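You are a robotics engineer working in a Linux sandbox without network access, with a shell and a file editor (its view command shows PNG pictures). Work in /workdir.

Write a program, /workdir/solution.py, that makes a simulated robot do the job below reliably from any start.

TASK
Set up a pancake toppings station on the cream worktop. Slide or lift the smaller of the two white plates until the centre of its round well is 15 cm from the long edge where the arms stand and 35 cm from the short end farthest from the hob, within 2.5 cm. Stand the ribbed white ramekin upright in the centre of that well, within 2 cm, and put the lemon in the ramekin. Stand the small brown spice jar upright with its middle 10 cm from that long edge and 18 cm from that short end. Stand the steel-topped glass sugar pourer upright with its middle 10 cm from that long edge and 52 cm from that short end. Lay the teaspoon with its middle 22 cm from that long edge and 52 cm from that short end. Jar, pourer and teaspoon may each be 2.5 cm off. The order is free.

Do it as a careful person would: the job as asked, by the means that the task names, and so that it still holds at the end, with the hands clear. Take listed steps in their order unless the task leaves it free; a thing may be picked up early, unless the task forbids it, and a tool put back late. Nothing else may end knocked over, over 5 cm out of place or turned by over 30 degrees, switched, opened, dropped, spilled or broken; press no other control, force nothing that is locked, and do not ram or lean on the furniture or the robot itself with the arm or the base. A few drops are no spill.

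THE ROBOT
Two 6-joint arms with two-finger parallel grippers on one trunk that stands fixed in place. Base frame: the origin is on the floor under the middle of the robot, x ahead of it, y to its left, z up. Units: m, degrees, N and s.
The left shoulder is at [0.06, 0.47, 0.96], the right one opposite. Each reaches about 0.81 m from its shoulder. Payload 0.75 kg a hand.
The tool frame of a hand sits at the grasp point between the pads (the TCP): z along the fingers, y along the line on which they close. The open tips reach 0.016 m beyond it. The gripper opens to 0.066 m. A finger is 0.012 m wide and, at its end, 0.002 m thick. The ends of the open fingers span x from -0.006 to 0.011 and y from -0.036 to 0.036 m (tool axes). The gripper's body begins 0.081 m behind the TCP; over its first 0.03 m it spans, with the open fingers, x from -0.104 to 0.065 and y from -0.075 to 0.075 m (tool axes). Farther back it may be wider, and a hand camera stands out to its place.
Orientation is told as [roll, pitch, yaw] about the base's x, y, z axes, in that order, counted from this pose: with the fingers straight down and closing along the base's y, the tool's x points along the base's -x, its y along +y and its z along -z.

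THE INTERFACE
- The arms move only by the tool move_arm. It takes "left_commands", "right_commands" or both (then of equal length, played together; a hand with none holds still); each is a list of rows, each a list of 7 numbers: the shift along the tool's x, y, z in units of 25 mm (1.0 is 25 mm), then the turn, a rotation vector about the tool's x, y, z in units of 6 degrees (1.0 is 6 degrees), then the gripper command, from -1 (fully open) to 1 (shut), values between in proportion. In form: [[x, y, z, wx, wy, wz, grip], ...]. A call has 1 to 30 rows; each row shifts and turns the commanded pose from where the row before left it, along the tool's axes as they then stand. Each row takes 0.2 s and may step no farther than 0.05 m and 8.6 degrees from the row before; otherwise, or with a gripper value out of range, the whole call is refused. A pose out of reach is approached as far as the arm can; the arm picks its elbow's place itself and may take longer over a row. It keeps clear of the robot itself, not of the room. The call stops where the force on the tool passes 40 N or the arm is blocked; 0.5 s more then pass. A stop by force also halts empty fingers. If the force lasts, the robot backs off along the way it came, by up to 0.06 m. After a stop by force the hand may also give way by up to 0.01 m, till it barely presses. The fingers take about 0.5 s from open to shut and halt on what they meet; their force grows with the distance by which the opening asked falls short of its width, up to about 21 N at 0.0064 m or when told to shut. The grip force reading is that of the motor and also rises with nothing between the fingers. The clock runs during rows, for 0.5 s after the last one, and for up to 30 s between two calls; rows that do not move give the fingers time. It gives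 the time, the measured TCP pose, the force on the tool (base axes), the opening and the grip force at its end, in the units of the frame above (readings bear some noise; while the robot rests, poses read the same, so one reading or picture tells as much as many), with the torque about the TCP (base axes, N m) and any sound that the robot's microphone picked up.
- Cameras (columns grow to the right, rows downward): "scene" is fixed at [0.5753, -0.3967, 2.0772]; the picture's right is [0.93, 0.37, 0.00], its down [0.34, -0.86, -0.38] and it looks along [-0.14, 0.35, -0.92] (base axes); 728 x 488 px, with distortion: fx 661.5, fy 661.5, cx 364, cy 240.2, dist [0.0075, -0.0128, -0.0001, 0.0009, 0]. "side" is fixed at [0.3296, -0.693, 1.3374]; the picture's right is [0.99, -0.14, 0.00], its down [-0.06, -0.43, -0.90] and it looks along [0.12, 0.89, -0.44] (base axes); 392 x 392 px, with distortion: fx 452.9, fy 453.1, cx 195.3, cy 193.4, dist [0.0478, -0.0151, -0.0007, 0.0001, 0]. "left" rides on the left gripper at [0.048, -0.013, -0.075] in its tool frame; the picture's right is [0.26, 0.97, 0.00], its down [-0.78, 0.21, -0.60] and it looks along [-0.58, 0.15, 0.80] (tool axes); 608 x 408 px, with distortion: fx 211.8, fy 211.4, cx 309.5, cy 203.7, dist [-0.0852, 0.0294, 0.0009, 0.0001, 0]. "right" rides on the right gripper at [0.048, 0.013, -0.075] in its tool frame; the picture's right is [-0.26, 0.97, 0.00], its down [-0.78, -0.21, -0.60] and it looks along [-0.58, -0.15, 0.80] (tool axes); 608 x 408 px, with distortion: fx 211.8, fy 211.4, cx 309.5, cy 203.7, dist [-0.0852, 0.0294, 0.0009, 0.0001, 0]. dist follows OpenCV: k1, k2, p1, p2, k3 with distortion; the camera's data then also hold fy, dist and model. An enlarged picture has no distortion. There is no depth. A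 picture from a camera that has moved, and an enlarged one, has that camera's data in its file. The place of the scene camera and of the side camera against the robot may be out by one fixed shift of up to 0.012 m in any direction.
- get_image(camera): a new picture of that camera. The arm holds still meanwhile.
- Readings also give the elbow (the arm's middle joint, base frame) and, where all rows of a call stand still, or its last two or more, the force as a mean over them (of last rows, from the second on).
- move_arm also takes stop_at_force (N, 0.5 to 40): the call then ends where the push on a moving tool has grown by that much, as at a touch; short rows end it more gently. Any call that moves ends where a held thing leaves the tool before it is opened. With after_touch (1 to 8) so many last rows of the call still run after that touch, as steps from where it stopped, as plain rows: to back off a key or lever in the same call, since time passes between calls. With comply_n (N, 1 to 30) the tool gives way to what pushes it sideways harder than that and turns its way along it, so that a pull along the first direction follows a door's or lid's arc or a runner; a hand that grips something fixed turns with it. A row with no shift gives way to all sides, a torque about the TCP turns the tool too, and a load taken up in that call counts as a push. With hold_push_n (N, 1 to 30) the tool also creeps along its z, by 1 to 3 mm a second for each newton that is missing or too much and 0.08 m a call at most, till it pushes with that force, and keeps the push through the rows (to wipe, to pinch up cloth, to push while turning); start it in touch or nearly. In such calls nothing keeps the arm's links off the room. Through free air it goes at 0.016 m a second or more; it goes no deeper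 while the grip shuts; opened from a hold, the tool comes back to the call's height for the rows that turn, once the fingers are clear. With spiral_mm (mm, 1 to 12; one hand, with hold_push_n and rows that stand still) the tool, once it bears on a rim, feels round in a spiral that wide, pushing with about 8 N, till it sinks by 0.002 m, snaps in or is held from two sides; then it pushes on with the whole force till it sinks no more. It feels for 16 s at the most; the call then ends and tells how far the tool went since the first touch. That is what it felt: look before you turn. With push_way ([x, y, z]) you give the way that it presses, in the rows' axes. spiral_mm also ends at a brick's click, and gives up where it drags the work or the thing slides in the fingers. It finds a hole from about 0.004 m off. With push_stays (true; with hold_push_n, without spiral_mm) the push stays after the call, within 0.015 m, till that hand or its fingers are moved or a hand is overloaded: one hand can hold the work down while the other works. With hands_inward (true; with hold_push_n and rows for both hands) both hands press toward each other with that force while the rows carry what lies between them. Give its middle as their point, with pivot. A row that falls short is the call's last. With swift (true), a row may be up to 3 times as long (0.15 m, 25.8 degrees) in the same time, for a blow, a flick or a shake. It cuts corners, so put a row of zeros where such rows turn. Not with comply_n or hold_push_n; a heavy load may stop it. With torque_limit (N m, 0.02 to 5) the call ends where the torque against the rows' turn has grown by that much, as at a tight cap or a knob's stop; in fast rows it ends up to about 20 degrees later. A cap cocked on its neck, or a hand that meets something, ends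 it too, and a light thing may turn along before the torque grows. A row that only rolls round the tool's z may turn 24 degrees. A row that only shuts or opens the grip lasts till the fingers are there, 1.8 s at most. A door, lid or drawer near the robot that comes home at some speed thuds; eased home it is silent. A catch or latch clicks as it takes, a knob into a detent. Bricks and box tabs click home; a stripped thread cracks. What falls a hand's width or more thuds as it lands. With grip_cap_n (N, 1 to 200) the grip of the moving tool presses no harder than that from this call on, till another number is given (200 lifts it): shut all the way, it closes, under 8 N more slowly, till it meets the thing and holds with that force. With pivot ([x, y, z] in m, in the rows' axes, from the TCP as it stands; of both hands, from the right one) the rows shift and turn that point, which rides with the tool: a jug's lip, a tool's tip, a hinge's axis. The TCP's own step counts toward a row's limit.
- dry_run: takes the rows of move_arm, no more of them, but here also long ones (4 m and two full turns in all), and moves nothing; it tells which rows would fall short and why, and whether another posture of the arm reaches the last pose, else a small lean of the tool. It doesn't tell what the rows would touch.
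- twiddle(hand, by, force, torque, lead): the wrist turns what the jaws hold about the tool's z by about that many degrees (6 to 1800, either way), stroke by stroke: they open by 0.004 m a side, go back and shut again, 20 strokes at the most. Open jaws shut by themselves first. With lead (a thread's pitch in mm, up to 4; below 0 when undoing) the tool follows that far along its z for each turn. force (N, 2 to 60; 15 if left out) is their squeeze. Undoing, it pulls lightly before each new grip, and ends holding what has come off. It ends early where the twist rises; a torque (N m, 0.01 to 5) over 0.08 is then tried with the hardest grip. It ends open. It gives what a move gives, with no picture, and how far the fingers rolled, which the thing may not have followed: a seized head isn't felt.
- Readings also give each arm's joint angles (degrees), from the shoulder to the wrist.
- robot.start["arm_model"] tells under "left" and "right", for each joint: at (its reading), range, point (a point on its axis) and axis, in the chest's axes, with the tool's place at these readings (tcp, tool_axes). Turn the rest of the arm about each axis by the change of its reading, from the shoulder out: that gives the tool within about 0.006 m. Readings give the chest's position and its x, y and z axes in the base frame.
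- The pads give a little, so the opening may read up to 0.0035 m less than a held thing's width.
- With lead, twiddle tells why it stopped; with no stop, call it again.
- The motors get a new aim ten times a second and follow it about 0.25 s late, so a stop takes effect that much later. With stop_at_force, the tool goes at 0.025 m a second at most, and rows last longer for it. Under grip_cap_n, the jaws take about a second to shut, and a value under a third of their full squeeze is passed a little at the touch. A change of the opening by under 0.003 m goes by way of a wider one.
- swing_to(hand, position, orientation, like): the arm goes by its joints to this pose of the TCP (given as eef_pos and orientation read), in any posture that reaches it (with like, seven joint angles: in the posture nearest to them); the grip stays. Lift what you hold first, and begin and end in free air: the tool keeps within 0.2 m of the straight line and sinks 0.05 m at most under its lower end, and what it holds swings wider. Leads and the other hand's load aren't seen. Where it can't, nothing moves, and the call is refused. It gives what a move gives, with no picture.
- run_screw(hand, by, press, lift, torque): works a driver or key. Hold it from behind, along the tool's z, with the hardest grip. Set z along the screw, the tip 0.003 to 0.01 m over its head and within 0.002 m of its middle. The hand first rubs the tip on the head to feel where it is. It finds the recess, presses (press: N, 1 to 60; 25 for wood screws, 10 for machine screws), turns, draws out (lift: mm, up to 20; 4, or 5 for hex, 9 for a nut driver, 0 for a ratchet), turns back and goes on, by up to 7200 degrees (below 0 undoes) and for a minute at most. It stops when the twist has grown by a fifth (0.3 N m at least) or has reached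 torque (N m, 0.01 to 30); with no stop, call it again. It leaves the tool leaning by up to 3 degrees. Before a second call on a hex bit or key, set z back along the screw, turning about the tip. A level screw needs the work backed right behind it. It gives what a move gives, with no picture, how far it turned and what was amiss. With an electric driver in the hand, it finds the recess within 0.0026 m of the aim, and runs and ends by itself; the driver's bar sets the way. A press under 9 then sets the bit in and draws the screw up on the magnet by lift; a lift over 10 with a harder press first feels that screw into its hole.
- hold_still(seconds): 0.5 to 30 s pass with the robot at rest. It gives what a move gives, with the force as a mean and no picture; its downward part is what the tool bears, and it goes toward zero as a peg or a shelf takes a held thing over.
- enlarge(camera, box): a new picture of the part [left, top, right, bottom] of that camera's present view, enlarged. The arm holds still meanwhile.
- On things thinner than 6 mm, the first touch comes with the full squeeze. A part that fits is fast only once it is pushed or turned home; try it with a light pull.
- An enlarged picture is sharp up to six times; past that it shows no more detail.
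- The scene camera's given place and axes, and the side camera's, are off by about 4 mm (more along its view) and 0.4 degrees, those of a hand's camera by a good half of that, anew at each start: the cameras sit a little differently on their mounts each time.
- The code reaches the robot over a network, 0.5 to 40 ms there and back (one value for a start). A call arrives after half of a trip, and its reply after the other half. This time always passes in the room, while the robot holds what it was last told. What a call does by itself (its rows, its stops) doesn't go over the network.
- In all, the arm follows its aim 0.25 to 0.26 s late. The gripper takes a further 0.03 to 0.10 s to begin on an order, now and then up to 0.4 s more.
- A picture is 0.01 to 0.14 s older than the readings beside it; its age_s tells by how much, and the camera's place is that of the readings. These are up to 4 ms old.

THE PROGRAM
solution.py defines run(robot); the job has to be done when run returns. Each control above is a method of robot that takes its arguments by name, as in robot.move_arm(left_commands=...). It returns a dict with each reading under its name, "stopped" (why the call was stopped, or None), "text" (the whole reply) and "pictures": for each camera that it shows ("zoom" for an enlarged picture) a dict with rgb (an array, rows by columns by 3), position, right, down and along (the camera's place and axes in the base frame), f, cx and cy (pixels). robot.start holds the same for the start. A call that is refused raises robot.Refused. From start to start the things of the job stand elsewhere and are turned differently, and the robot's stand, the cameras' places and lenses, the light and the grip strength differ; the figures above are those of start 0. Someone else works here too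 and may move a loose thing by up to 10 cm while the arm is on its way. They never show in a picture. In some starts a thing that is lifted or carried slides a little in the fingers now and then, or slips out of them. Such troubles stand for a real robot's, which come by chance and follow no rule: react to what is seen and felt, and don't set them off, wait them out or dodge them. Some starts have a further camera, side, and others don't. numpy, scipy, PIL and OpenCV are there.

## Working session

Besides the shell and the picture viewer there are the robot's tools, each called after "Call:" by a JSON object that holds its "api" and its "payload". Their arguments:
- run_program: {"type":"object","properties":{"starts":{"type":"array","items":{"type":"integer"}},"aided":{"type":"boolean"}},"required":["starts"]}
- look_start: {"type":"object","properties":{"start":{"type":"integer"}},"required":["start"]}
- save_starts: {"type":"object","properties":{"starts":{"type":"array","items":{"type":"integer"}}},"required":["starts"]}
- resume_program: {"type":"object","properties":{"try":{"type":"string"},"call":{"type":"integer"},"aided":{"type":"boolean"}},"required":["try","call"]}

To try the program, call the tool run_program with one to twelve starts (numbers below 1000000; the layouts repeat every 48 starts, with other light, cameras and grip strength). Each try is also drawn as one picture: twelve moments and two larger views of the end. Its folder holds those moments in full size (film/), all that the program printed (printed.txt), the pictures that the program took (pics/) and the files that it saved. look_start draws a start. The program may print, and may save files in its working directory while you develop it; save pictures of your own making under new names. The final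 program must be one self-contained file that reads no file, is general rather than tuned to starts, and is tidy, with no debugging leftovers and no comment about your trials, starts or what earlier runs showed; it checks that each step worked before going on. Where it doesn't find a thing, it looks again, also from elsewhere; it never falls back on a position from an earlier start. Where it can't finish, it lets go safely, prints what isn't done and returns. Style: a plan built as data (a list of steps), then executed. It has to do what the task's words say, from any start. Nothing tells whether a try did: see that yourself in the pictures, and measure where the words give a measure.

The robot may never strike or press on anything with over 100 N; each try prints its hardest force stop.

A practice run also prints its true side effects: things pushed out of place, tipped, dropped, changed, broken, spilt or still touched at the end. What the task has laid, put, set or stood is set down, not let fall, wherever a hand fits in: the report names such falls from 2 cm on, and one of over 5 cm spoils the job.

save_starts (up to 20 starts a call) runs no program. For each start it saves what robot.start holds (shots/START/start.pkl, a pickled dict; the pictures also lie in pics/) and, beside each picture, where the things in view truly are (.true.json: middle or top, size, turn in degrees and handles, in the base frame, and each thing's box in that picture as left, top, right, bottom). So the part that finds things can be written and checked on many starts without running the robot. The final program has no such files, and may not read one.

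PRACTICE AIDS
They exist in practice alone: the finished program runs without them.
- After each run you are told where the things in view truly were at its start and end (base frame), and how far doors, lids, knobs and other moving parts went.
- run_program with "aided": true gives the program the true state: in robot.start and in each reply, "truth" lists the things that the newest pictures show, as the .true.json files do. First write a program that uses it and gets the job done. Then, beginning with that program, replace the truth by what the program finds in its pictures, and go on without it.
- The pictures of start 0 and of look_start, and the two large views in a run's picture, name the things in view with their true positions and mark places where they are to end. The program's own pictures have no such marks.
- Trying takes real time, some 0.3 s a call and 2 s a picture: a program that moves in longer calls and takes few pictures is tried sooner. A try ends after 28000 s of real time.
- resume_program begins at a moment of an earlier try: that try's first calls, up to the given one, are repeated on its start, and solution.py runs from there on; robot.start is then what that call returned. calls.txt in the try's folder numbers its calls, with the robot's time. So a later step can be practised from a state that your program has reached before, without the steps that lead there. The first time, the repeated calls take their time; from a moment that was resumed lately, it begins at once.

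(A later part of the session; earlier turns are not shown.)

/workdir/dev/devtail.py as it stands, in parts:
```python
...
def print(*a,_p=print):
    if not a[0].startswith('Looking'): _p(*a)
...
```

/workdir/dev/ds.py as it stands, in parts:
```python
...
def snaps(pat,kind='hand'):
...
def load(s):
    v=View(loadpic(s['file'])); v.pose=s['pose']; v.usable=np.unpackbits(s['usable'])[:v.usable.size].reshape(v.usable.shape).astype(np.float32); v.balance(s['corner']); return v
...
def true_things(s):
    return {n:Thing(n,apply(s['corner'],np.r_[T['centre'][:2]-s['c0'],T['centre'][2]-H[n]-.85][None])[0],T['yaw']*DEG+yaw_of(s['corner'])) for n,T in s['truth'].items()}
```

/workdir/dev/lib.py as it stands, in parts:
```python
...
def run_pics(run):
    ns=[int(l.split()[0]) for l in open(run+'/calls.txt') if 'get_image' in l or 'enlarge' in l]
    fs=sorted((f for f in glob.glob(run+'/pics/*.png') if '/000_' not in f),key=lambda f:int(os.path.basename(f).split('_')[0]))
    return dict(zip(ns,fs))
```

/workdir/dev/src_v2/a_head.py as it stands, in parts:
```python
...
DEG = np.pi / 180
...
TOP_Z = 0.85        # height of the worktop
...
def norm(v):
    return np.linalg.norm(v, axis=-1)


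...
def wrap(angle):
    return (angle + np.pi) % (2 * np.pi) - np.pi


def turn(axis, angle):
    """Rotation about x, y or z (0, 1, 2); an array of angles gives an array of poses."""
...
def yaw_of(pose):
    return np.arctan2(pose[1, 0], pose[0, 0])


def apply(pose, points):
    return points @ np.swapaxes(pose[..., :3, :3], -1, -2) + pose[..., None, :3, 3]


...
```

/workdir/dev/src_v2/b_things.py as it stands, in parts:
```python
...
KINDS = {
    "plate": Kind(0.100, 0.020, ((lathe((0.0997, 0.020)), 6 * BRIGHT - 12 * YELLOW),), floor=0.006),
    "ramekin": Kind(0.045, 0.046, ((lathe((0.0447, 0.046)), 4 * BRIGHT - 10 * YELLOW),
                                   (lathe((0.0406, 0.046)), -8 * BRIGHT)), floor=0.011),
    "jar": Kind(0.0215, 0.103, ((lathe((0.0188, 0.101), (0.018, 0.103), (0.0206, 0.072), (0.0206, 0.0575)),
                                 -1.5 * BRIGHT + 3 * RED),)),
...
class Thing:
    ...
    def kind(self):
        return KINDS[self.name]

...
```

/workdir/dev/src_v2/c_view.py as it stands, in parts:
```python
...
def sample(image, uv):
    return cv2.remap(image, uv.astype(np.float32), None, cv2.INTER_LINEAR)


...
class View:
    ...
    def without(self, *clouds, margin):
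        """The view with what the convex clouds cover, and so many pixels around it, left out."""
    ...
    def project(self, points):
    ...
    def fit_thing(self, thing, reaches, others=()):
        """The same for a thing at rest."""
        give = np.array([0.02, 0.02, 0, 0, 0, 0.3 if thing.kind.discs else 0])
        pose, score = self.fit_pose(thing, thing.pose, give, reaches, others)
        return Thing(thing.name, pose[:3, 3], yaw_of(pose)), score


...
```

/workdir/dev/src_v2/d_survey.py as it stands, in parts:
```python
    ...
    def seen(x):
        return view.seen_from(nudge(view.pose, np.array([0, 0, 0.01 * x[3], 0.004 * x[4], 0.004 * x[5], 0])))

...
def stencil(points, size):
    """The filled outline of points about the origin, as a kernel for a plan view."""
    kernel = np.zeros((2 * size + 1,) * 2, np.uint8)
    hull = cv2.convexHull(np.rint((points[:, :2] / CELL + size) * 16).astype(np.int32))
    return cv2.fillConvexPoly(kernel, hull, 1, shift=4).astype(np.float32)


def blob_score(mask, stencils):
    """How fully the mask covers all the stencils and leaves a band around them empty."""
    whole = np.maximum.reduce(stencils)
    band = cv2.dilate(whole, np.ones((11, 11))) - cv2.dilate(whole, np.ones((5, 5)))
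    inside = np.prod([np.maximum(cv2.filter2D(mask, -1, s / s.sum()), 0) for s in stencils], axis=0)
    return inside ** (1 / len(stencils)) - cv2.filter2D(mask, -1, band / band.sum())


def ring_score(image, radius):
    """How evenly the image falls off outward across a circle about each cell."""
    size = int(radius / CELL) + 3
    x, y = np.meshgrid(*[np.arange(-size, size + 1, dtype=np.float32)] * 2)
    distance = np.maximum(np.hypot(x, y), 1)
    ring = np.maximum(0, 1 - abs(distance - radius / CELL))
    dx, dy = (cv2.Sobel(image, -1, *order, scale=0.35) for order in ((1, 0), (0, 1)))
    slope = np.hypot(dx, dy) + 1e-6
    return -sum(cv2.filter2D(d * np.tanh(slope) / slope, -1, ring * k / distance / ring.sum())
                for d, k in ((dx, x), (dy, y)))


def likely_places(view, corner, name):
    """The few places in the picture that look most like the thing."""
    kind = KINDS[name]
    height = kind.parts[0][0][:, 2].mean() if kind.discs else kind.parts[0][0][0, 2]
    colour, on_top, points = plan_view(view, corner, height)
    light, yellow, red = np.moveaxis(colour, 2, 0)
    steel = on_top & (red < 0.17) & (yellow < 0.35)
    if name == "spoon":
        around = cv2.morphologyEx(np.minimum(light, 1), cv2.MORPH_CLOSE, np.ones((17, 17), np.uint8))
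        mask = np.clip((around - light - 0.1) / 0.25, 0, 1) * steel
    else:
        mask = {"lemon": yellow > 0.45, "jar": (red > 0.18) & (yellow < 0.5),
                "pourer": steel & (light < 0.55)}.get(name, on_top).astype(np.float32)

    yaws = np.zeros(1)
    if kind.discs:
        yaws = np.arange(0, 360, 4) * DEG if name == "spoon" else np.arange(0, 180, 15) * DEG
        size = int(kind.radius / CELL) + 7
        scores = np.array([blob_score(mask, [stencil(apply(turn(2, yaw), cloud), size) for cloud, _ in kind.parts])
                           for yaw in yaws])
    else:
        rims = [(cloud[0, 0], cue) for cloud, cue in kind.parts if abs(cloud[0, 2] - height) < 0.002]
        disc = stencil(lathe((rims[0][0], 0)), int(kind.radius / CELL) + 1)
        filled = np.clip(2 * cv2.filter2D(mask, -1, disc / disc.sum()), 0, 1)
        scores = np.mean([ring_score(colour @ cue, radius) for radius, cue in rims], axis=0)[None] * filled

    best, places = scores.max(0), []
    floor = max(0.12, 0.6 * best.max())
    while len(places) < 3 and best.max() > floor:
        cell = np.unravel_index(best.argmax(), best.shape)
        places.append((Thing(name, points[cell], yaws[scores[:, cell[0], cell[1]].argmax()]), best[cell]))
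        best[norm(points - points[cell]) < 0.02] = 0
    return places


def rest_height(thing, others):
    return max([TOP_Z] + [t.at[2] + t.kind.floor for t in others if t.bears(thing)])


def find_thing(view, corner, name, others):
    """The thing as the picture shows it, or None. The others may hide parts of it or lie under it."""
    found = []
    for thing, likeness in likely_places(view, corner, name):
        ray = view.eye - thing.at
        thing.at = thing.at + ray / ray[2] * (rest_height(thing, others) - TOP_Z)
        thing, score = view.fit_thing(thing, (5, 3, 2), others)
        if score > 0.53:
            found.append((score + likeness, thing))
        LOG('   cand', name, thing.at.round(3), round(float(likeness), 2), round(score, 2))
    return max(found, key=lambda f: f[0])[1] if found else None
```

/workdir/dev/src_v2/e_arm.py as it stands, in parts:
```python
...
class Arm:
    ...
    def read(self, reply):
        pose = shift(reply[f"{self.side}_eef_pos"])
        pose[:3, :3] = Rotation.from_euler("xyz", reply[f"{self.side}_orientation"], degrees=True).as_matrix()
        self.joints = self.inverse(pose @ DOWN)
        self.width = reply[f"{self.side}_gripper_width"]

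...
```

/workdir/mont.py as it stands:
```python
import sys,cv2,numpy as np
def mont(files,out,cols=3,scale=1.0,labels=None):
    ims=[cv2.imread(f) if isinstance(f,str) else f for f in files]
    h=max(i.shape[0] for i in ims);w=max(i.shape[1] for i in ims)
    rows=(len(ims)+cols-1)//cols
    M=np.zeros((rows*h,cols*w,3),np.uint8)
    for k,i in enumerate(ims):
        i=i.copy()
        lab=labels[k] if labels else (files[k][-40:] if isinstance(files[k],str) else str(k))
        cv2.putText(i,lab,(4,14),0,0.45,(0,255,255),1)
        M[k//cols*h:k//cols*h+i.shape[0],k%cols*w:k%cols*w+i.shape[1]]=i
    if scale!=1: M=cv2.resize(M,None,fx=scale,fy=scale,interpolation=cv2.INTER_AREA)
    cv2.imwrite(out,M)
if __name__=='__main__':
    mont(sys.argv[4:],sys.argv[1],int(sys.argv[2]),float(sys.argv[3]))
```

```bash
cd /workdir && ./lg '012*start11' 'STEP|STOP|SURV|grip l 0.0 |peek spoon|sight spoon|SETB' 37 265 | sed -E 's/SURVEY.*(spoon.*)/SURVEY \1/' | cut -c1-130;  ./lg '012*start4' 'STEP|STOP|SURV|grip|peek|sight|sunk|SETB' 169 192;  ./lg '012*start10' 'STEP|STOP|SURV|grip|peek|sight|sunk|SETB|hand' 192 216
```

```text
== runs/012_start11
37 SURVEY spoon [302 432 0] e[-1 0] y0
37 STEP spoon left cost 1.5 to [0.22 0.52] skew -40 x -33 op 53 | tilt 25 lean 0 q[-30 -31 44 -10 51 21] | tilt 25 lean 0 q[-44 -5
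41 sight spoon moved [-0 -1.3 0.4] score 0.49
43 sight spoon moved [-0.4 -0.3 0.6] score 0.48
45 sight spoon moved [-0.1 -1 0.2] score 0.51
51 peek spoon [0.603, 0.082, 0.857] tilt 0 yaw -90.0 [0.85, 0.864] hand [0.603 0.117 0.868] w 0.0528
56 peek spoon [0.623, 0.087, 0.88] tilt 87 yaw -59.0 [0.86, 0.9] hand [0.602 0.116 0.888] w 0.0017
58 peek spoon [0.577, 0.126, 0.89] tilt 87 yaw -29.0 [0.869, 0.912] hand [0.544 0.141 0.898] w 0.0017
60 peek spoon [0.523, 0.169, 0.887] tilt 87 yaw 1.0 [0.866, 0.907] hand [0.488 0.165 0.894] w 0.0017
66 peek spoon [0.524, 0.168, 0.86] tilt 87 yaw 1.0 [0.84, 0.881] hand [0.488 0.164 0.867] w 0.0017
69 peek spoon [0.524, 0.156, 0.857] tilt 5 yaw -5.0 [0.849, 0.865] hand [0.453 0.158 0.935] w 0.0275
77 SURVEY spoon [291 771 0] e[67 265] y-87
77 STEP spoon left cost 2.3 to [0.22 0.52] skew -10 x -32 op 34 | tilt 15 lean 0 q[-7 -36 52 14 76 69] | tilt 15 lean 0 q[-35 -30 
81 sight spoon moved [0 0 0] score 0.0
86 SETBACK the spoon is not where it was
91 SURVEY spoon [292 766 0] e[68 260] y-86
91 STEP spoon left cost 2.2 to [0.22 0.52] skew -10 x -32 op 34 | tilt 15 lean 0 q[-8 -35 50 14 77 68] | tilt 15 lean 0 q[-35 -30 
95 sight spoon moved [0 0 0] score 0.0
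97 sight spoon moved [0 0 0] score 0.0
99 sight spoon moved [0 0 0] score 0.0
111 SETBACK the spoon is not in the fingers
116 SURVEY spoon [225 505 0] e[1 -1] y-0
116 STEP pourer left cost 0.3 to [0.1 0.52] skew 0 x 3 op 66 | tilt 0 lean 0 q[-22 -60 73 -1 75 -25] | tilt 0 lean 0 q[-42 -59 71 
153 SURVEY spoon [399 698 0] e[175 192] y-13
153 STEP spoon left cost 2.0 to [0.22 0.52] skew 10 x -37 op 34 | tilt 35 lean 0 q[-7 -28 41 -17 42 26] | tilt 35 lean 0 q[-25 -25
157 sight spoon moved [0 0 0] score 0.0
159 peek spoon [0.524, 0.156, 0.857] tilt 5 yaw -5.0 [0.849, 0.865] hand [0.649 0.38 0.985] w 0.0661
162 SETBACK the spoon is not where it was
167 SURVEY spoon [224 504 0] e[0 -2] y0
167 STEP spoon left cost 1.5 to [0.22 0.52] skew -30 x -33 op 41 | tilt 20 lean 0 q[-29 -29 38 -17 90 -56] | tilt 20 lean 0 q[-29 
171 sight spoon moved [-1.3 -1.6 -0.5] score 0.51
173 sight spoon moved [0.2 -0.2 -0.2] score 0.45
175 sight spoon moved [-0.1 0.2 -0.5] score 0.51
181 peek spoon [0.524, 0.156, 0.857] tilt 5 yaw -5.0 [0.849, 0.865] hand [0.495 0.159 0.862] w 0.0423
186 peek spoon [0.526, 0.169, 0.886] tilt 89 yaw 15.0 [0.865, 0.907] hand [0.496 0.159 0.889] w 0.0017
191 peek spoon [0.525, 0.168, 0.86] tilt 88 yaw 29.0 [0.84, 0.881] hand [0.499 0.151 0.862] w 0.0017
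194 peek spoon [0.532, 0.157, 0.857] tilt 13 yaw 24.0 [0.847, 0.868] hand [0.52 0.166 0.939] w 0.0275
199 SURVEY spoon [232 506 0] e[0 -1] y1
199 STEP spoon left cost 1.0 to [0.22 0.52] skew -20 x -32 op 41 | tilt 20 lean 0 q[-29 -31 42 -20 82 -73] | tilt 20 lean 0 q[-29 
203 sight spoon moved [-1 -0.6 -0.7] score 0.61
206 sight spoon moved [-0.9 -0.5 -0.3] score 0.54
208 sight spoon moved [-0.7 -0.7 -0.2] score 0.53
214 peek spoon [0.532, 0.157, 0.857] tilt 13 yaw 24.0 [0.847, 0.868] hand [0.506 0.146 0.864] w 0.0409
218 peek spoon [0.528, 0.161, 0.887] tilt 87 yaw 35.0 [0.866, 0.908] hand [0.505 0.144 0.892] w 0.0017
223 peek spoon [0.526, 0.166, 0.86] tilt 88 yaw 30.0 [0.84, 0.881] hand [0.502 0.151 0.865] w 0.0017
226 peek spoon [0.532, 0.157, 0.857] tilt 13 yaw 24.0 [0.847, 0.868] hand [0.525 0.17 0.942] w 0.0275
231 SURVEY spoon [231 507 0] e[-1 0] y1
231 STEP spoon left cost 1.0 to [0.22 0.52] skew -20 x -32 op 41 | tilt 20 lean 0 q[-29 -30 41 -21 82 -73] | tilt 20 lean 0 q[-29 
235 sight spoon moved [-0.7 -0.5 -0.2] score 0.59
237 sight spoon moved [-0.3 -0 -0] score 0.54
239 sight spoon moved [-0.9 -0.5 0.1] score 0.52
247 peek spoon [0.532, 0.157, 0.857] tilt 13 yaw 24.0 [0.847, 0.868] hand [0.505 0.15 0.865] w 0.0412
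251 peek spoon [0.526, 0.165, 0.878] tilt 87 yaw 34.0 [0.858, 0.899] hand [0.504 0.15 0.884] w 0.0017
257 peek spoon [0.523, 0.165, 0.86] tilt 88 yaw 29.0 [0.84, 0.881] hand [0.5 0.152 0.865] w 0.0017
260 peek spoon [0.529, 0.156, 0.857] tilt 13 yaw 23.0 [0.847, 0.868] hand [0.521 0.169 0.942] w 0.0278
265 SURVEY spoon [229 506 0] e[0 0] y1
265 STEP ramekin right cost 0.5 to [0.16 0.35] skew -50 x -27 op 36 | tilt 20 lean 0 q[31 -79 116 10 35 -26] | tilt 20 lean 0 q[50
== runs/012_start4
169 SURVEY plate [153 353 0] e[-1 -2] ramekin [150 351 6] e[-2 -1] jar [99 180 0] e[-1 -1] pourer [102 521 0] e[-2 -3] lemon [144 352 17] e[-2 -2] y14 spoon [286 364 0] e[-2 -2] y-0
169 STEP spoon left cost 4.5 to [0.22 0.52] skew -20 x -46 op 41 | tilt 45 lean 0 q[-33 -22 35 -38 47 53] | tilt 45 lean 0 q[-22 -50 89 -64 38 94]
173 sight spoon moved [0.2 0.4 -0.3] score 0.71
175 sight spoon moved [-0.2 0.4 0.1] score 0.68
177 sight spoon moved [0.1 0.2 0.1] score 0.65
178 grip l 0.0407 -> 0.041
181 sunk 0.1 off [1 0.4 3.1] [-14.2, 12.2, 7.5]
182 peek spoon [0.588, -0.034, 0.857] tilt 0 yaw -90.0 [0.85, 0.864] hand [0.584 0.021 0.868] w 0.041
184 grip l 0 -> 0.0
185 grip l 0.028 -> 0.0276
187 peek spoon [0.689, 0.004, 0.857] tilt 13 yaw 10.0 [0.847, 0.868] hand [0.565 0.071 0.908] w 0.0281
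190 grip l 0.066 -> 0.066
190 SETBACK the spoon is not in the fingers
192 SURVEY plate [153 353 0] e[-1 -2] ramekin [150 351 6] e[-2 -1] jar [99 180 0] e[-1 -1] pourer [102 521 0] e[-2 -3] lemon [145 350 17] e[-1 -4] y19 spoon [388 400 0] e[-1 -4] y1
192 STEP plate right cost 1.9 to [0.25 0.21] skew 86 x 42 op 10 | tilt 20 lean 0 q[34 -38 53 17 67 -67] | tilt 20 lean 0 q[16 -30 39 18 79 -82]
== runs/012_start10
192 SURVEY plate [151 352 0] e[-1 -1] ramekin [64 119 0] e[-1 0] jar [226 70 0] e[-1 -1] pourer [100 518 0] e[-2 -1] lemon [318 65 0] e[-2 1] y-1 spoon [226 516 0] e[0 0] y1
192 STEP ramekin right cost 0.8 to [0.15 0.35] skew -60 x -32 op 36 | tilt 25 lean 0 q[33 -72 108 22 33 -41] | tilt 25 lean 0 q[45 -32 41 18 62 -39]
196 sight ramekin moved [0 -0 -0] score 0.81
198 sight ramekin moved [0 0.1 -0.2] score 0.74
200 sight ramekin moved [-0.2 -0 0] score 0.72
201 grip r 0.036 -> 0.036
205 peek ramekin [0.415, -0.231, 0.873] tilt 0 yaw -147.0 [0.85, 0.896] hand [0.38 -0.207 0.891] w 0.036
206 grip r 0 -> 0.005
209 grip r 0.036 -> 0.036
211 peek ramekin [0.415, -0.23, 0.873] tilt 0 yaw -146.0 [0.85, 0.896] hand [0.365 -0.235 0.984] w 0.036
214 grip r 0.066 -> 0.066
214 SETBACK the ramekin is not in the fingers
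216 SURVEY plate [151 352 0] e[-1 -1] ramekin [65 120 0] e[0 0] jar [226 70 0] e[-1 -1] pourer [100 518 0] e[-2 -1] lemon [318 65 0] e[-2 1] y-2 spoon [226 516 0] e[0 0] y1
216 STEP ramekin right cost 0.8 to [0.15 0.35] skew -60 x -32 op 36 | tilt 25 lean 0 q[33 -72 108 23 33 -42] | tilt 25 lean 0 q[45 -32 42 18 61 -40]
```

```bash
cd /workdir && ./lg '012*start10' '.' 205 210; ./lg '012*start11' 'cand spoon' 70 170 | tr '\n' ';'; cat dev/show.py; python3 dev/show.py 0.8 2 012_11:77,153
```

```text
== runs/012_start10
205 peek ramekin [0.415, -0.231, 0.873] tilt 0 yaw -147.0 [0.85, 0.896] hand [0.38 -0.207 0.891] w 0.036
206 grip r 0 -> 0.005
207 mv r [0.383 -0.204 0.915] err [-0.7 0.7 -1.1 -0.1 0.3 -0.1] q [33 -74 106 21 37 -39] lead [1 -0 20] h [-1 -1] F [1 1 -9]
208 look r jump [0.1 0 0 0 -0 0] n 1 res [0.0] e [1 -0.1 0.1 -2.6 -0.7 0.6 2 4.3 -1.2]
209 grip r 0.036 -> 0.036
210 mv r [0.367 -0.232 0.982] err [1.2 -1.1 1.6 0.2 -0.1 -0.2] q [30 -85 105 19 50 -38] lead [0 1 18] h [-1 -1] F [1 2 -9]
== runs/012_start11;74 cand spoon [0.648 0.347 0.85] 0.56 0.46;74 cand spoon [0.638 0.353 0.85] 0.54 0.48;74 cand spoon [0.677 0.336 0.85] 0.53 0.47;77 cand spoon [0.589 0.476 0.85] 0.62 0.52;77 cand spoon [0.592 0.427 0.85] 0.6 0.61;77 cand spoon [0.526 0.16 0.85] 0.56 0.55;88 cand spoon [0.647 0.348 0.85] 0.57 0.47;88 cand spoon [0.637 0.354 0.85] 0.53 0.48;88 cand spoon [0.676 0.337 0.85] 0.53 0.47;91 cand spoon [0.589 0.473 0.85] 0.62 0.5;91 cand spoon [0.593 0.422 0.85] 0.58 0.6;91 cand spoon [0.525 0.16 0.85] 0.57 0.56;113 cand spoon [0.686 0.341 0.85] 0.56 0.47;113 cand spoon [0.662 0.354 0.85] 0.55 0.47;113 cand spoon [0.792 0.344 0.85] 0.55 0.39;116 cand spoon [0.621 0.478 0.85] 0.62 0.49;116 cand spoon [0.526 0.161 0.85] 0.57 0.61;116 cand spoon [0.62 0.454 0.85] 0.56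 0.52;147 cand spoon [0.684 0.342 0.85] 0.56 0.46;147 cand spoon [0.662 0.354 0.85] 0.55 0.48;147 cand spoon [0.792 0.344 0.85] 0.55 0.38;150 cand spoon [0.617 0.47 0.85] 0.62 0.47;150 cand spoon [0.624 0.416 0.85] 0.62 0.47;150 cand spoon [0.619 0.488 0.85] 0.58 0.47;153 cand spoon [0.43 -0.09 0.856] 0.5 0.31;153 cand spoon [0.7 0.353 0.85] 0.47 0.61;153 cand spoon [0.413 -0.083 0.856] 0.47 0.31;164 cand spoon [0.686 0.341 0.85] 0.56 0.47;164 cand spoon [0.662 0.354 0.85] 0.55 0.48;164 cand spoon [0.794 0.344 0.85] 0.55 0.39;167 cand spoon [0.623 0.42 0.85] 0.63 0.52;167 cand spoon [0.617 0.476 0.85] 0.62 0.51;167 cand spoon [0.525 0.16 0.85] 0.59 0.71;from lib import *
# show.py scale cols RUN:n,n,n ... : pictures with the fitted outlines
if os.path.exists('v/a.png'): os.remove('v/a.png')
ims=[];lab=[]
for a in sys.argv[3:]:
    r,ns=a.split(':'); r=r.replace('_','_start'); run=glob.glob(f'runs/{r}')[0]; S={s['n']:s for s in pickle.load(open(run+'/snaps.pkl','rb'))['snaps']}
    for n in map(int,ns.split(',')):
        v=View(loadpic(run_pics(run)[n])); th=[]
        if n in S: v.pose=S[n]['pose']; th=[Thing(*t) for t in S[n]['things']]
        im=draw(v,th); ims.append(cv2.resize(im,(608,int(608*im.shape[0]/im.shape[1])),interpolation=cv2.INTER_AREA) if im.shape[1]!=608 else im); lab.append(a.split(':')[0]+f':{n}')
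mont(ims,'v/a.png',int(sys.argv[2]),float(sys.argv[1]),lab)Traceback (most recent call last):
  File "/workdir/dev/show.py", line 8, in <module>
    v=View(loadpic(run_pics(run)[n])); th=[]
                   ~~~~~~~~~~~~~^^^
KeyError: 77
```

```bash
cd /workdir && grep -E 'get_image|enlarge' runs/012_start11/calls.txt | awk '$1>70 && $1<80' | cut -c1-60; python3 dev/show.py 1 2 012_11:74,76 012_10:205,208
```

```text
74 113.0 s enlarge
76 117.9 s get_image
79 127.9 s get_image
```

View /workdir/v/a.png

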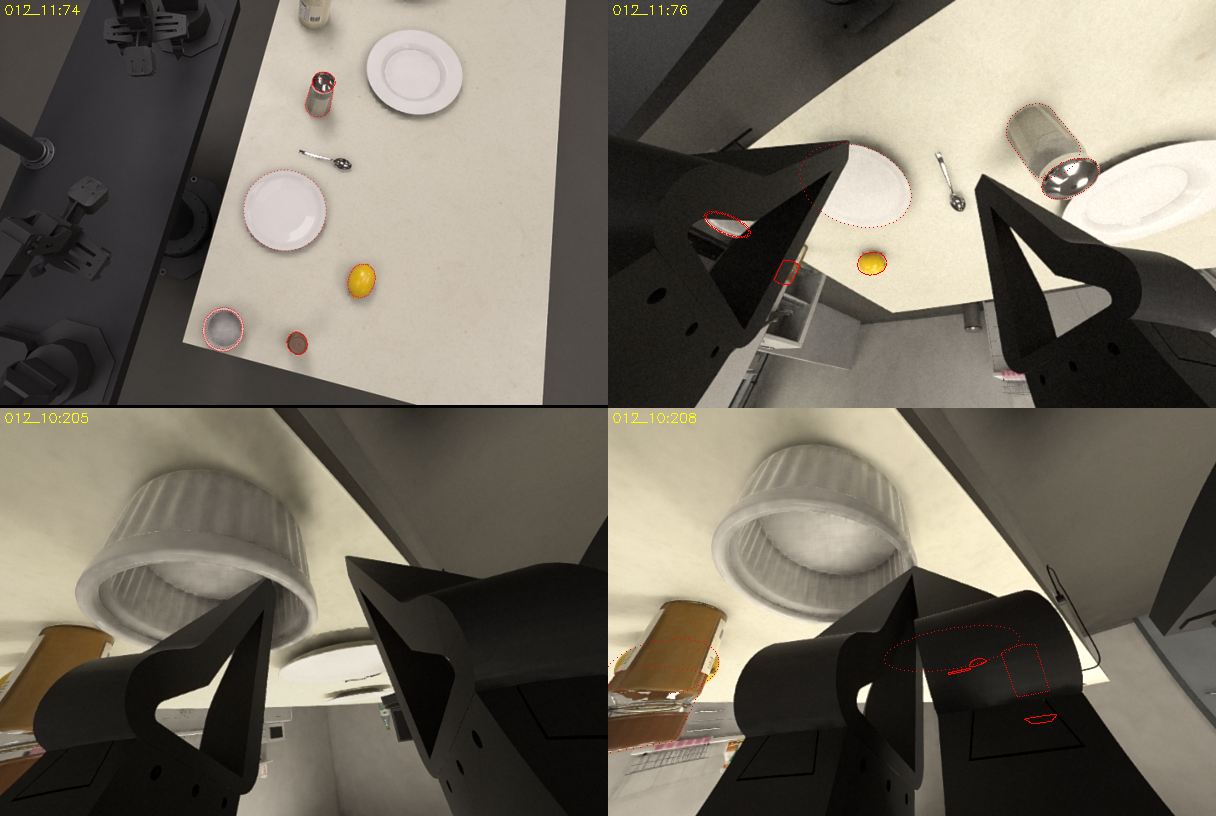

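```bash
cd /workdir && cat dev/ds.py dev/m2.py; ls runs | sed 's/_.*//' | uniq -c | tr '\n' ' '; du -sh runs; df -h . | tail -1
```

```text
from lib import *
def snaps(pat,kind='hand'):
    for run in sorted(glob.glob('/workdir/runs/'+pat)):
        D=pickle.load(open(run+'/snaps.pkl','rb')); pics=run_pics(run); c=D['corner']
        for s in D['snaps']:
            if s['n']<0 or s['n'] not in pics: continue
            f=pics[s['n']]
            if ('zoom' in f)!=(kind=='zoom'): continue
            s['run']=run.split('/')[-1].replace('start',''); s['file']=f; s['corner']=c; s['c0']=D['c0']
            yield s
def load(s):
    v=View(loadpic(s['file'])); v.pose=s['pose']; v.usable=np.unpackbits(s['usable'])[:v.usable.size].reshape(v.usable.shape).astype(np.float32); v.balance(s['corner']); return v
H=dict(plate=.01,ramekin=.023,jar=.05,pourer=.067,lemon=.028,spoon=.007)
def true_things(s):
    return {n:Thing(n,apply(s['corner'],np.r_[T['centre'][:2]-s['c0'],T['centre'][2]-H[n]-.85][None])[0],T['yaw']*DEG+yaw_of(s['corner'])) for n,T in s['truth'].items()}
from ds import *
pat=sys.argv[1]; E={k:[] for k in KINDS}; seen=set()
for s in snaps(pat,'zoom'):
    T=true_things(s); k=(s['run'],*np.concatenate([t.at for t in T.values()]).round(2))
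    if k in seen: continue
    seen.add(k); v=load(s); F={}
    for n in KINDS:
        LOGS.clear(); t=find_thing(v,s['corner'],n,list(F.values()))
        if t: F[n]=t
        ok=abs(T[n].at[2]-.86)<.025
        e=(t.at-T[n].at)[:2]*1e3 if t else None
        if t and norm(e)<8: E[n].append([*e,wrap(2*(t.yaw-T[n].yaw))/2/DEG if t.kind.discs else 0,v.fit_thing(t,(2,),F.values())[1]])
        elif ok or t: print(s['run'],s['n'],n,e,s['truth'][n]['tilt'],LOGS[:2])
for n,e in E.items(): e=np.array(e); print(n,len(e),'mean',e.mean(0).round(1),'sd',e.std(0).round(1),'max',abs(e).max(0).round(1),'minscore',e[:,3].min().round(2))
      1 003       4 004       1 005       4 006       2 007       2 008      12 009       1 010       5 011      12 012 1.4G	runs
/dev/vda        252G  2.9G   79G   4% /
```

```bash
cd /workdir && cat > dev/s1.py <<'EOF'
from ds import *
S=[];seen=set()
for p in('009*','01*'):
  for s in snaps(p,'zoom'):
    if s['c0'] is None: continue
    T=true_things(s); t=T['spoon']; k=(s['run'],*t.at.round(3),*T['pourer'].at.round(2))
    if k in seen: continue
    seen.add(k); S.append(s)
pickle.dump(S,open('/tmp/sp.pkl','wb')); print(len(S))
ims=[];lab=[];seen=set()
for s in S:
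    t=true_things(s)['spoon']; k=(s['run'],round(t.yaw/DEG/20))
    if k in seen: continue
    seen.add(k); v=load(s); x,y=np.meshgrid(np.arange(-.08,.08,.001),np.arange(-.025,.025,.001)); P=apply(t.pose,np.dstack([x,y,0*x+.008]))
    ims.append(sample(v.rgb,v.project(P))[...,::-1].astype(np.uint8)); lab.append('')
print(len(ims)); mont(ims[:98],'v/a.png',7,1,lab)
EOF
python3 dev/s1.py
```

```text
154
78
```

View /workdir/v/a.png

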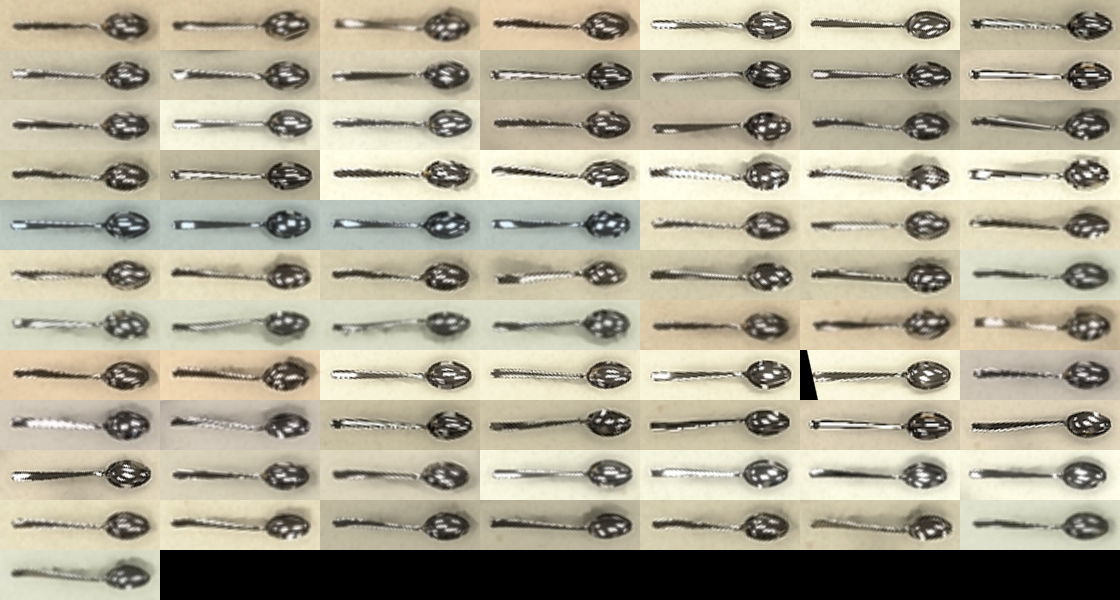

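```bash
cd /workdir && cat > /tmp/e.py <<'EOF'
import sys; sys.path.append('dev'); from ed import *
sub('d','def blob_score','def ring_score','''def blob_score(masks, stencils):
    """How fully each mask covers its stencil, and how empty they leave a band around all of these."""
    whole = np.maximum.reduce(stencils)
    band = cv2.dilate(whole, np.ones((11, 11))) - cv2.dilate(whole, np.ones((5, 5)))
    inside = np.prod([cv2.filter2D(m, -1, s / s.sum()).clip(0) for m, s in zip(masks, stencils)], axis=0)
    return inside ** (1 / len(stencils)) - cv2.filter2D(np.maximum.reduce(masks), -1, band / band.sum())


''')
sub('d','    if name == "spoon":\n        around','    yaws = np.zeros(1)','''    mask = {"lemon": yellow > 0.45, "jar": (red > 0.18) & (yellow < 0.5), "pourer": steel & (light < 0.55),
            "spoon": steel & (cv2.erode(light, np.ones((2, 2))) < 0.5)}.get(name, on_top).astype(np.float32)

''')
sub('d','        scores = np.array([blob_score','    else:\n        rims','''        # A spoon's bowl is dark; its handle may as well glint, but always stands out from what is around it.
        contrast = np.clip(4 * cv2.morphologyEx(light, cv2.MORPH_GRADIENT, np.ones((3, 3))) - 0.4, 0, 1) * steel
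        masks = [contrast, mask] if name == "spoon" else [mask]
        scores = np.array([blob_score(masks, [stencil(apply(turn(2, yaw), cloud), size) for cloud, _ in kind.parts])
                           for yaw in yaws])
''')
EOF
python3 /tmp/e.py; cat > dev/s2.py <<'EOF'
from ds import *
S=pickle.load(open('/tmp/sp.pkl','rb'))[int(sys.argv[1])::2]; R=[]
for s in S:
    T=true_things(s); t=T.pop('spoon'); v=load(s); P=likely_places(v,s['corner'],'spoon')
    good=[(p,l) for p,l in P if norm(p.at-t.at)<.012 and abs(wrap(p.yaw-t.yaw))<.3]; bad=[l for p,l in P if norm(p.at-t.at)>.012]
    if not good: print(s['run'],s['n'],'none',t.at,[(p.at.round(2),l) for p,l in P]); continue
    f,sc=v.fit_thing(good[0][0],(5,3,2),T.values()); R.append([good[0][1],max(bad,default=0),good[0][1]-max(bad,default=0),sc,norm((f.at-t.at)[:2])*1e3,abs(wrap(f.yaw-t.yaw))/DEG])
print(np.percentile(R,[0,5,50,95,100],axis=0).round(2))
EOF
export OMP_NUM_THREADS=1; python3 dev/s2.py 0 & python3 dev/s2.py 1; wait
```

```text
[[0.67 0.   0.25 0.6  0.15 0.01]
 [0.72 0.   0.27 0.62 0.25 0.05]
 [0.84 0.   0.84 0.75 1.01 0.59]
 [0.92 0.5  0.92 0.82 2.47 2.02]
 [0.93 0.54 0.93 0.83 5.32 5.45]]
[[0.66 0.   0.18 0.6  0.13 0.  ]
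 [0.74 0.   0.28 0.64 0.29 0.05]
 [0.85 0.   0.85 0.76 0.92 0.49]
 [0.91 0.49 0.91 0.83 2.43 1.67]
 [0.93 0.59 0.93 0.84 5.32 5.46]]
```

```bash
cd /workdir && cat > dev/s3.py <<'EOF'
from ds import *
import lib
src=open('src/d_survey.py').read().replace('max(0.12, 0.6 * best.max())','0.12'); exec(src)
kind=sys.argv[1]; seen=set(); G={n:[] for n in KINDS}; B={n:[] for n in KINDS}; N=0
for p in sys.argv[2:]:
  for s in snaps(p,kind):
    T=true_things(s); k=(s['run'],*np.concatenate([t.at for t in T.values()]).round(1))
    if kind=='zoom' and k in seen or kind=='hand' and s['n']>12: continue
    seen.add(k); v=load(s); N+=1
    for n,t in T.items():
        O=[o for o in T.values() if o is not t]
        if s['truth'][n]['tilt']>45 and n!='lemon': continue
        for th,l in likely_places(v,s['corner'],n):
            ray=v.eye-th.at; th.at=th.at+ray/ray[2]*(rest_height(th,O)-TOP_Z); f,sc=v.fit_thing(th,(5,3,2),O); e=norm((f.at-t.at)[:2])
            near=min(T.values(),key=lambda o:norm(o.at-f.at))
            (G if e<.012 else B)[n].append((l,sc,s['run'],s['n'],near.name,round(norm(near.at-f.at)*1e3)))
for n in KINDS:
    g=np.array([x[:2] for x in G[n]]); print(kind,N,n,len(g),'true l',np.percentile(g[:,0],[0,5,50]).round(2),'sc',np.percentile(g[:,1],[0,5,50]).round(2),'false',[(round(float(x[0]),2),round(x[1],2),*x[4:]) for x in sorted([b for b in B[n] if b[1]>.45],key=lambda x:-x[0]-x[1])[:4]])
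EOF
export OMP_NUM_THREADS=1; python3 dev/s3.py zoom '012*' & python3 dev/s3.py hand '012*' '009*'; wait
```

```text
hand 45 plate 28 true l [0.27 0.3  0.76] sc [0.84 0.84 0.87] false [(0.39, 0.72, 'pourer', 295), (0.29, 0.79, 'pourer', 260), (0.36, 0.72, 'pourer', 296), (0.21, 0.83, 'pourer', 283)]
hand 45 ramekin 21 true l [0.62 0.63 0.81] sc [0.71 0.73 0.84] false [(0.16, 0.54, 'pourer', 249), (0.13, 0.57, 'pourer', 284), (0.13, 0.56, 'pourer', 272), (0.15, 0.53, 'pourer', 248)]
hand 45 jar 33 true l [0.13 0.19 0.35] sc [0.   0.49 0.61] false [(0.48, 0.5, 'jar', 93), (0.46, 0.5, 'jar', 93), (0.45, 0.48, 'jar', 60), (0.37, 0.55, 'jar', 42)]
hand 45 pourer 23 true l [0.22 0.23 0.51] sc [0.5  0.69 0.79] false [(0.28, 0.62, 'pourer', 167), (0.23, 0.63, 'pourer', 168), (0.25, 0.57, 'pourer', 126), (0.18, 0.56, 'pourer', 125)]
hand 45 lemon 88 true l [0.19 0.42 0.61] sc [0.   0.65 0.81] false [(0.68, 0.8, 'lemon', 22), (0.66, 0.81, 'lemon', 20), (0.5, 0.82, 'lemon', 12), (0.36, 0.68, 'lemon', 12)]
hand 45 spoon 35 true l [0.17 0.24 0.45] sc [0.52 0.59 0.68] false [(0.38, 0.78, 'pourer', 112), (0.39, 0.75, 'pourer', 111), (0.38, 0.67, 'pourer', 124), (0.39, 0.65, 'pourer', 119)]
zoom 94 plate 94 true l [0.86 0.89 0.95] sc [0.87 0.91 0.96] false [(0.29, 0.53, 'spoon', 324), (0.29, 0.53, 'spoon', 329), (0.28, 0.53, 'spoon', 329), (0.29, 0.52, 'pourer', 306)]
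zoom 94 ramekin 94 true l [0.42 0.53 0.85] sc [0.57 0.61 0.84] false []
zoom 94 jar 116 true l [0.13 0.21 0.57] sc [0.41 0.73 0.77] false []
zoom 94 pourer 111 true l [0.13 0.16 0.84] sc [0.39 0.72 0.8 ] false [(0.45, 0.57, 'pourer', 24), (0.43, 0.56, 'pourer', 25), (0.41, 0.57, 'pourer', 19), (0.41, 0.57, 'pourer', 19)]
zoom 94 lemon 269 true l [0.38 0.39 0.47] sc [0.49 0.58 0.86] false [(0.39, 0.48, 'lemon', 16)]
zoom 94 spoon 210 true l [0.33 0.4  0.5 ] sc [0.5  0.53 0.76] false [(0.6, 0.75, 'pourer', 43), (0.6, 0.74, 'pourer', 43), (0.59, 0.75, 'pourer', 43), (0.6, 0.73, 'pourer', 43)]
```

```bash
cd /workdir && cat > /tmp/e.py <<'EOF'
import sys; sys.path.append('dev'); from ed import *
rep('d','''    found = []
    for thing, likeness in likely_places(view, corner, name):''','''    found = []
    taken = [apply(t.pose, np.vstack([cloud for cloud, _ in t.kind.parts])) for t in others if not t.kind.floor]
    for thing, likeness in likely_places(view.without(*taken, margin=2), corner, name):''')
s=open('dev/s3.py').read()
s=s.replace("for th,l in likely_places(v,s['corner'],n):","g0=len(G[n]); taken = [apply(o.pose, np.vstack([cloud for cloud, _ in o.kind.parts])) for o in O if not o.kind.floor and list(KINDS).index(o.name)<list(KINDS).index(n)]\n        for th,l in likely_places(v.without(*taken,margin=2),s['corner'],n):")
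s=s.replace("for n in KINDS:\n    g=","        G[n][g0:]=sorted(G[n][g0:],key=lambda x:-x[0]-x[1])[:1]\nfor n in KINDS:\n    g=")
open('dev/s3.py','w').write(s)
EOF
python3 /tmp/e.py; export OMP_NUM_THREADS=1; python3 dev/s3.py zoom '012*' & python3 dev/s3.py zoom '009*'; wait
```

```text
zoom 82 plate 82 true l [0.86 0.89 0.94] sc [0.87 0.91 0.96] false [(0.22, 0.71, 'pourer', 158), (0.22, 0.71, 'pourer', 158), (0.22, 0.71, 'pourer', 160), (0.22, 0.7, 'pourer', 159)]
zoom 82 ramekin 78 true l [0.42 0.58 0.89] sc [0.62 0.7  0.85] false []
zoom 82 jar 81 true l [0.2  0.51 0.58] sc [0.73 0.74 0.78] false []
zoom 82 pourer 82 true l [0.53 0.66 0.84] sc [0.71 0.72 0.79] false [(0.44, 0.57, 'pourer', 24), (0.44, 0.56, 'pourer', 25), (0.41, 0.59, 'pourer', 22), (0.39, 0.6, 'pourer', 20)]
zoom 82 lemon 78 true l [0.85 0.86 0.9 ] sc [0.83 0.85 0.88] false []
zoom 82 spoon 82 true l [0.74 0.75 0.86] sc [0.59 0.67 0.75] false [(0.45, 0.6, 'spoon', 13), (0.45, 0.6, 'spoon', 14), (0.45, 0.6, 'spoon', 12), (0.45, 0.58, 'spoon', 16)]
zoom 94 plate 94 true l [0.86 0.89 0.95] sc [0.87 0.91 0.96] false [(0.29, 0.53, 'spoon', 324), (0.29, 0.53, 'spoon', 329), (0.28, 0.53, 'spoon', 329), (0.29, 0.52, 'pourer', 306)]
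zoom 94 ramekin 94 true l [0.42 0.53 0.85] sc [0.57 0.61 0.84] false []
zoom 94 jar 94 true l [0.23 0.51 0.58] sc [0.73 0.74 0.77] false []
zoom 94 pourer 94 true l [0.52 0.7  0.84] sc [0.72 0.73 0.81] false [(0.45, 0.57, 'pourer', 24), (0.43, 0.56, 'pourer', 25), (0.41, 0.57, 'pourer', 19), (0.41, 0.57, 'pourer', 19)]
zoom 94 lemon 94 true l [0.79 0.84 0.89] sc [0.72 0.81 0.88] false [(0.39, 0.48, 'lemon', 16)]
zoom 94 spoon 94 true l [0.67 0.72 0.83] sc [0.6  0.63 0.77] false [(0.52, 0.62, 'spoon', 14), (0.52, 0.6, 'spoon', 15), (0.52, 0.58, 'spoon', 15), (0.52, 0.55, 'spoon', 16)]
```

```bash
cd /workdir && cat > dev/mv.py <<'EOF'
import glob,re,sys,numpy as np
for d in sorted(glob.glob('runs/*/log.txt')):
    step=None; gripped=False
    for l in open(d):
        w=l.split()
        if len(w)<4: continue
        if w[2]=='STEP': step=w[3]; gripped=False; n0=int(w[0]); side=w[4]
        if w[2] in('grip','sunk','peek'): gripped=True
        if w[2]=='MOVED' and not gripped and step:
            a=[np.array(x.replace(',',' ').split(),float) for x in re.findall(r'\[([^\]]*)\]',l)]
            if len(a)<2: continue
            r=lambda p:min(np.hypot(p[0]-.06,p[1]-s*.47) for s in(-1,1))
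            print(d[5:-8],step,side,int(w[0])-n0,w[3],a[0],a[1],'r %.2f->%.2f'%(r(a[1]-a[0]/1e3),r(a[1])),l[l.index('yaw'):].strip())
EOF
python3 dev/mv.py
```

```text
009_start1 spoon left 6 spoon [-19. -94.   0.] [ 0.537 -0.007  0.857] r 0.63->0.66 yaw -90.0 -90.0 tilt 18
009_start15 spoon left 6 spoon [11. 57.  0.] [0.468 0.137 0.857] r 0.56->0.53 yaw -131.0 -130.0 tilt 14
009_start15 spoon left 8 spoon [ 9. 25.  0.] [0.477 0.164 0.857] r 0.53->0.52 yaw -130.0 -133.0 tilt 13
012_start0 plate left 3 plate [14. 23.  0.] [0.424 0.173 0.86 ] r 0.47->0.47 yaw 180.0 -180.0 tilt 0
012_start0 plate left 5 plate [22. 38.  0.] [0.446 0.211 0.86 ] r 0.47->0.46 yaw -180.0 -179.0 tilt 0
012_start10 spoon left 5 spoon [-47. -84.   0.] [ 0.572 -0.12   0.857] r 0.71->0.62 yaw -90.0 -99.0 tilt 13
012_start9 ramekin right 5 ramekin [73. 16.  0.] [ 0.427 -0.223  0.873] r 0.37->0.44 yaw -145.0 -144.0 tilt 0
```

```bash
cd /workdir && cat > dev/ih.py <<'EOF'
import glob,re,sys,numpy as np
S={}
for d in sorted(glob.glob(f'runs/{sys.argv[1]}/log.txt')):
    L=open(d).read().split('\n')
    for i,l in enumerate(L):
        w=l.split()
        if len(w)<4: continue
        if w[2]=='STEP': step=w[3]; k=0
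        if w[2]=='grip' and w[4] in('0','0.0'): w0=float(w[-1])
        if w[2]=='sight': S.setdefault('sight '+step,[]).append(float(w[-1]))
        if w[2]=='in' and step!='spoon':
            t=np.array(l[l.index('[')+1:l.index(']')].split(),float); sc=float(l[l.index(']')+1:].split()[0]); k+=1
            S.setdefault(step,[]).append(sc)
            try: dw=(float(L[i+1].split()[-1])-w0)*1e3
            except: dw=0
            if sc<.4 or np.linalg.norm(t[:3])>(12 if k==1 else 6) or 100>abs(dw)>.8: print(d[5:-8],w[0],step,k,t,sc,round(dw,1),re.findall(r'tilt (\S+) yaw \S+ (\[.*?\])',L[i+1]))
for k,v in S.items(): print(k,len(v),np.percentile(v,[0,5,50]).round(2))
EOF
python3 dev/ih.py '012*'
```

```text
012_start0 169 ramekin 3 [ 1. -2. -1. -2.  2.  1.] 0.39 -0.3 [('3', '[0.893, 0.946]')]
012_start0 201 jar 2 [0. 0. 0. 0. 0. 0.] 0.0 1.4 [('0', '[0.85, 0.95]')]
012_start0 203 jar 3 [0. 0. 0. 0. 0. 0.] 0.0 0.0 [('1', '[0.851, 0.952]')]
012_start0 205 jar 4 [0. 0. 0. 0. 0. 0.] 0.0 0.0 [('1', '[0.85, 0.951]')]
012_start1 233 ramekin 4 [-1. -0.  0. -0. -1.  0.] 0.38 -0.6 [('5', '[0.893, 0.948]')]
012_start10 233 ramekin 2 [ 1. -1. -3. -1.  1.  1.] 0.34 -0.3 [('3', '[0.894, 0.945]')]
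012_start10 235 ramekin 3 [ 2. -1.  4. -2.  2.  1.] 0.35 -0.3 [('3', '[0.889, 0.941]')]
012_start10 237 ramekin 4 [ 1. -0.  1. -1.  1.  0.] 0.36 -0.3 [('3', '[0.892, 0.944]')]
012_start10 265 jar 1 [-1.  0.  0.  0. -1. -0.] 0.39 0.0 [('1', '[0.874, 0.974]')]
012_start2 246 lemon 1 [-1. -1. -1. -0. -0.  0.] 0.31 0.0 [('0', '[0.874, 0.931]')]
012_start2 248 lemon 2 [-1. -1. -0. -0. -0.  0.] 0.32 0.0 [('11', '[0.884, 0.958]')]
012_start2 250 lemon 3 [-5. -2.  3. -0.  1. -0.] 0.59 0.0 [('23', '[0.915, 1.004]')]
012_start5 126 ramekin 3 [-2.  3.  3.  2.  0. -1.] 0.39 -0.2 [('3', '[0.894, 0.948]')]
012_start5 128 ramekin 4 [ 7. -2.  2. -1.  5.  1.] 0.39 -0.2 [('2', '[0.898, 0.949]')]
012_start7 122 ramekin 4 [ 3. -0. -1. -0.  2.  0.] 0.38 -0.2 [('3', '[0.894, 0.946]')]
012_start7 124 ramekin 5 [-0. -1.  6. -1.  2.  1.] 0.36 -0.2 [('4', '[0.892, 0.946]')]
012_start7 156 jar 2 [0. 0. 0. 0. 0. 0.] 0.0 -2.8 [('2', '[0.85, 0.951]')]
012_start7 158 jar 3 [0. 0. 0. 0. 0. 0.] 0.0 -2.8 [('2', '[0.85, 0.951]')]
012_start7 160 jar 4 [0. 0. 0. 0. 0. 0.] 0.0 -2.8 [('2', '[0.85, 0.951]')]
012_start8 248 ramekin 3 [ 3. -0. -1. -0.  2.  0.] 0.37 0.0 [('2', '[0.892, 0.941]')]
012_start8 250 ramekin 4 [ 0. -0.  0. -0.  0.  0.] 0.37 0.0 [('1', '[0.893, 0.942]')]
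sight plate 50 [0.   0.52 0.74]
sight spoon 85 [0.   0.   0.56]
sight pourer 48 [0.6  0.61 0.68]
pourer 45 [0.49 0.53 0.61]
sight ramekin 41 [0.   0.63 0.76]
ramekin 50 [0.34 0.36 0.44]
sight jar 36 [0.49 0.52 0.66]
jar 41 [0.   0.   0.54]
sight lemon 36 [0.43 0.48 0.64]
lemon 56 [0.31 0.41 0.56]
```

```bash
cd /workdir && cat > dev/s4.py <<'EOF'
from ds import *
ims=[];lab=[];D=[]
for run in sorted(glob.glob('/workdir/runs/01[12]*')):
    S=pickle.load(open(run+'/snaps.pkl','rb')); pics=run_pics(run); last=-99; by={s['n']:s for s in S['snaps']}
    for s in S['snaps']:
        if s['n']<0 and s['name']=='spoon' and s['hold'] is not None:
            n=-s['n']; T=s['truth']['spoon']; c=apply(S['corner'],np.r_[T['centre'][:2]-S['c0'],T['centre'][2]-.85][None])
            P=s['hand']@s['hold']; loc=apply(np.linalg.inv(P),c)[0]; dy=wrap(T['yaw']*DEG-yaw_of(P))/DEG
            D.append(dict(by[n],file=pics[n],corner=S['corner'],P=P,loc=loc,dy=dy,w=s['width'],tilt=T['tilt'],run=run[-11:],first=n-last>6))
            if n-last>6 and '012' in run:
                print(run[-7:],n,s['width'],T['tilt'],(loc*1e3).round(),round(dy),end=' | ')
                ims.append(cv2.imread(pics[n])); lab.append(f'{n} {dy:.0f}')
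            last=n
pickle.dump(D,open('/tmp/ih.pkl','wb')); mont(ims[:12],'v/a.png',4,.5,lab)
EOF
python3 dev/s4.py
```

```text
_start0 69 0.0016 87 [ 4. -5. 11.] -9 | _start0 104 0.007 8 [-0.  0.  8.] 2 | _start1 30 0.0072 3 [2. 1. 7.] 2 | start10 43 0.0015 92 [ 3.  1. 12.] 10 | start10 79 0.0018 92 [ 0.  3. 11.] 10 | start10 145 0.0065 19 [-1.  0.  7.] 2 | start11 56 0.0017 87 [ 2. -3.  9.] -10 | start11 186 0.0017 89 [ 4. -4.  9.] -10 | start11 218 0.0017 87 [ 0. -4. 11.] -10 | start11 251 0.0017 87 [-0. -4.  9.] -11 | start12 30 0.002 86 [ 2.  2. 11.] -5 | start12 93 0.0015 91 [-1.  4. 11.] 10 | _start2 56 0.0014 87 [ 3. -3. 10.] -9 | _start2 116 0.0073 5 [2. 0. 7.] 1 | _start3 86 0.0018 85 [ 2.  2. 11.] -3 | _start4 234 0.001 74 [ 2. 10.  0.] 2 | _start4 270 0.0014 87 [ 0. -4. 11.] -9 | _start5 56 0.0014 86 [ 3. -3. 10.] -9 | _start7 56 0.0016 86 [-0. -4.  9.] -10 | _start8 55 0.0017 86 [11. -4. 11.] -9 | _start8 91 0.0017 86 [-1. -4. 11.] -11 | _start8 122 0.0014 86 [-1. -4. 12.] -10 | _start8 153 0.0014 86 [ 1. -4. 15.] -10 | _start8 185 0.0071 3 [ 0. -1.  8.] -1 | _start9 56 0.0014 76 [ 0. -5. 11.] -12 | 
```

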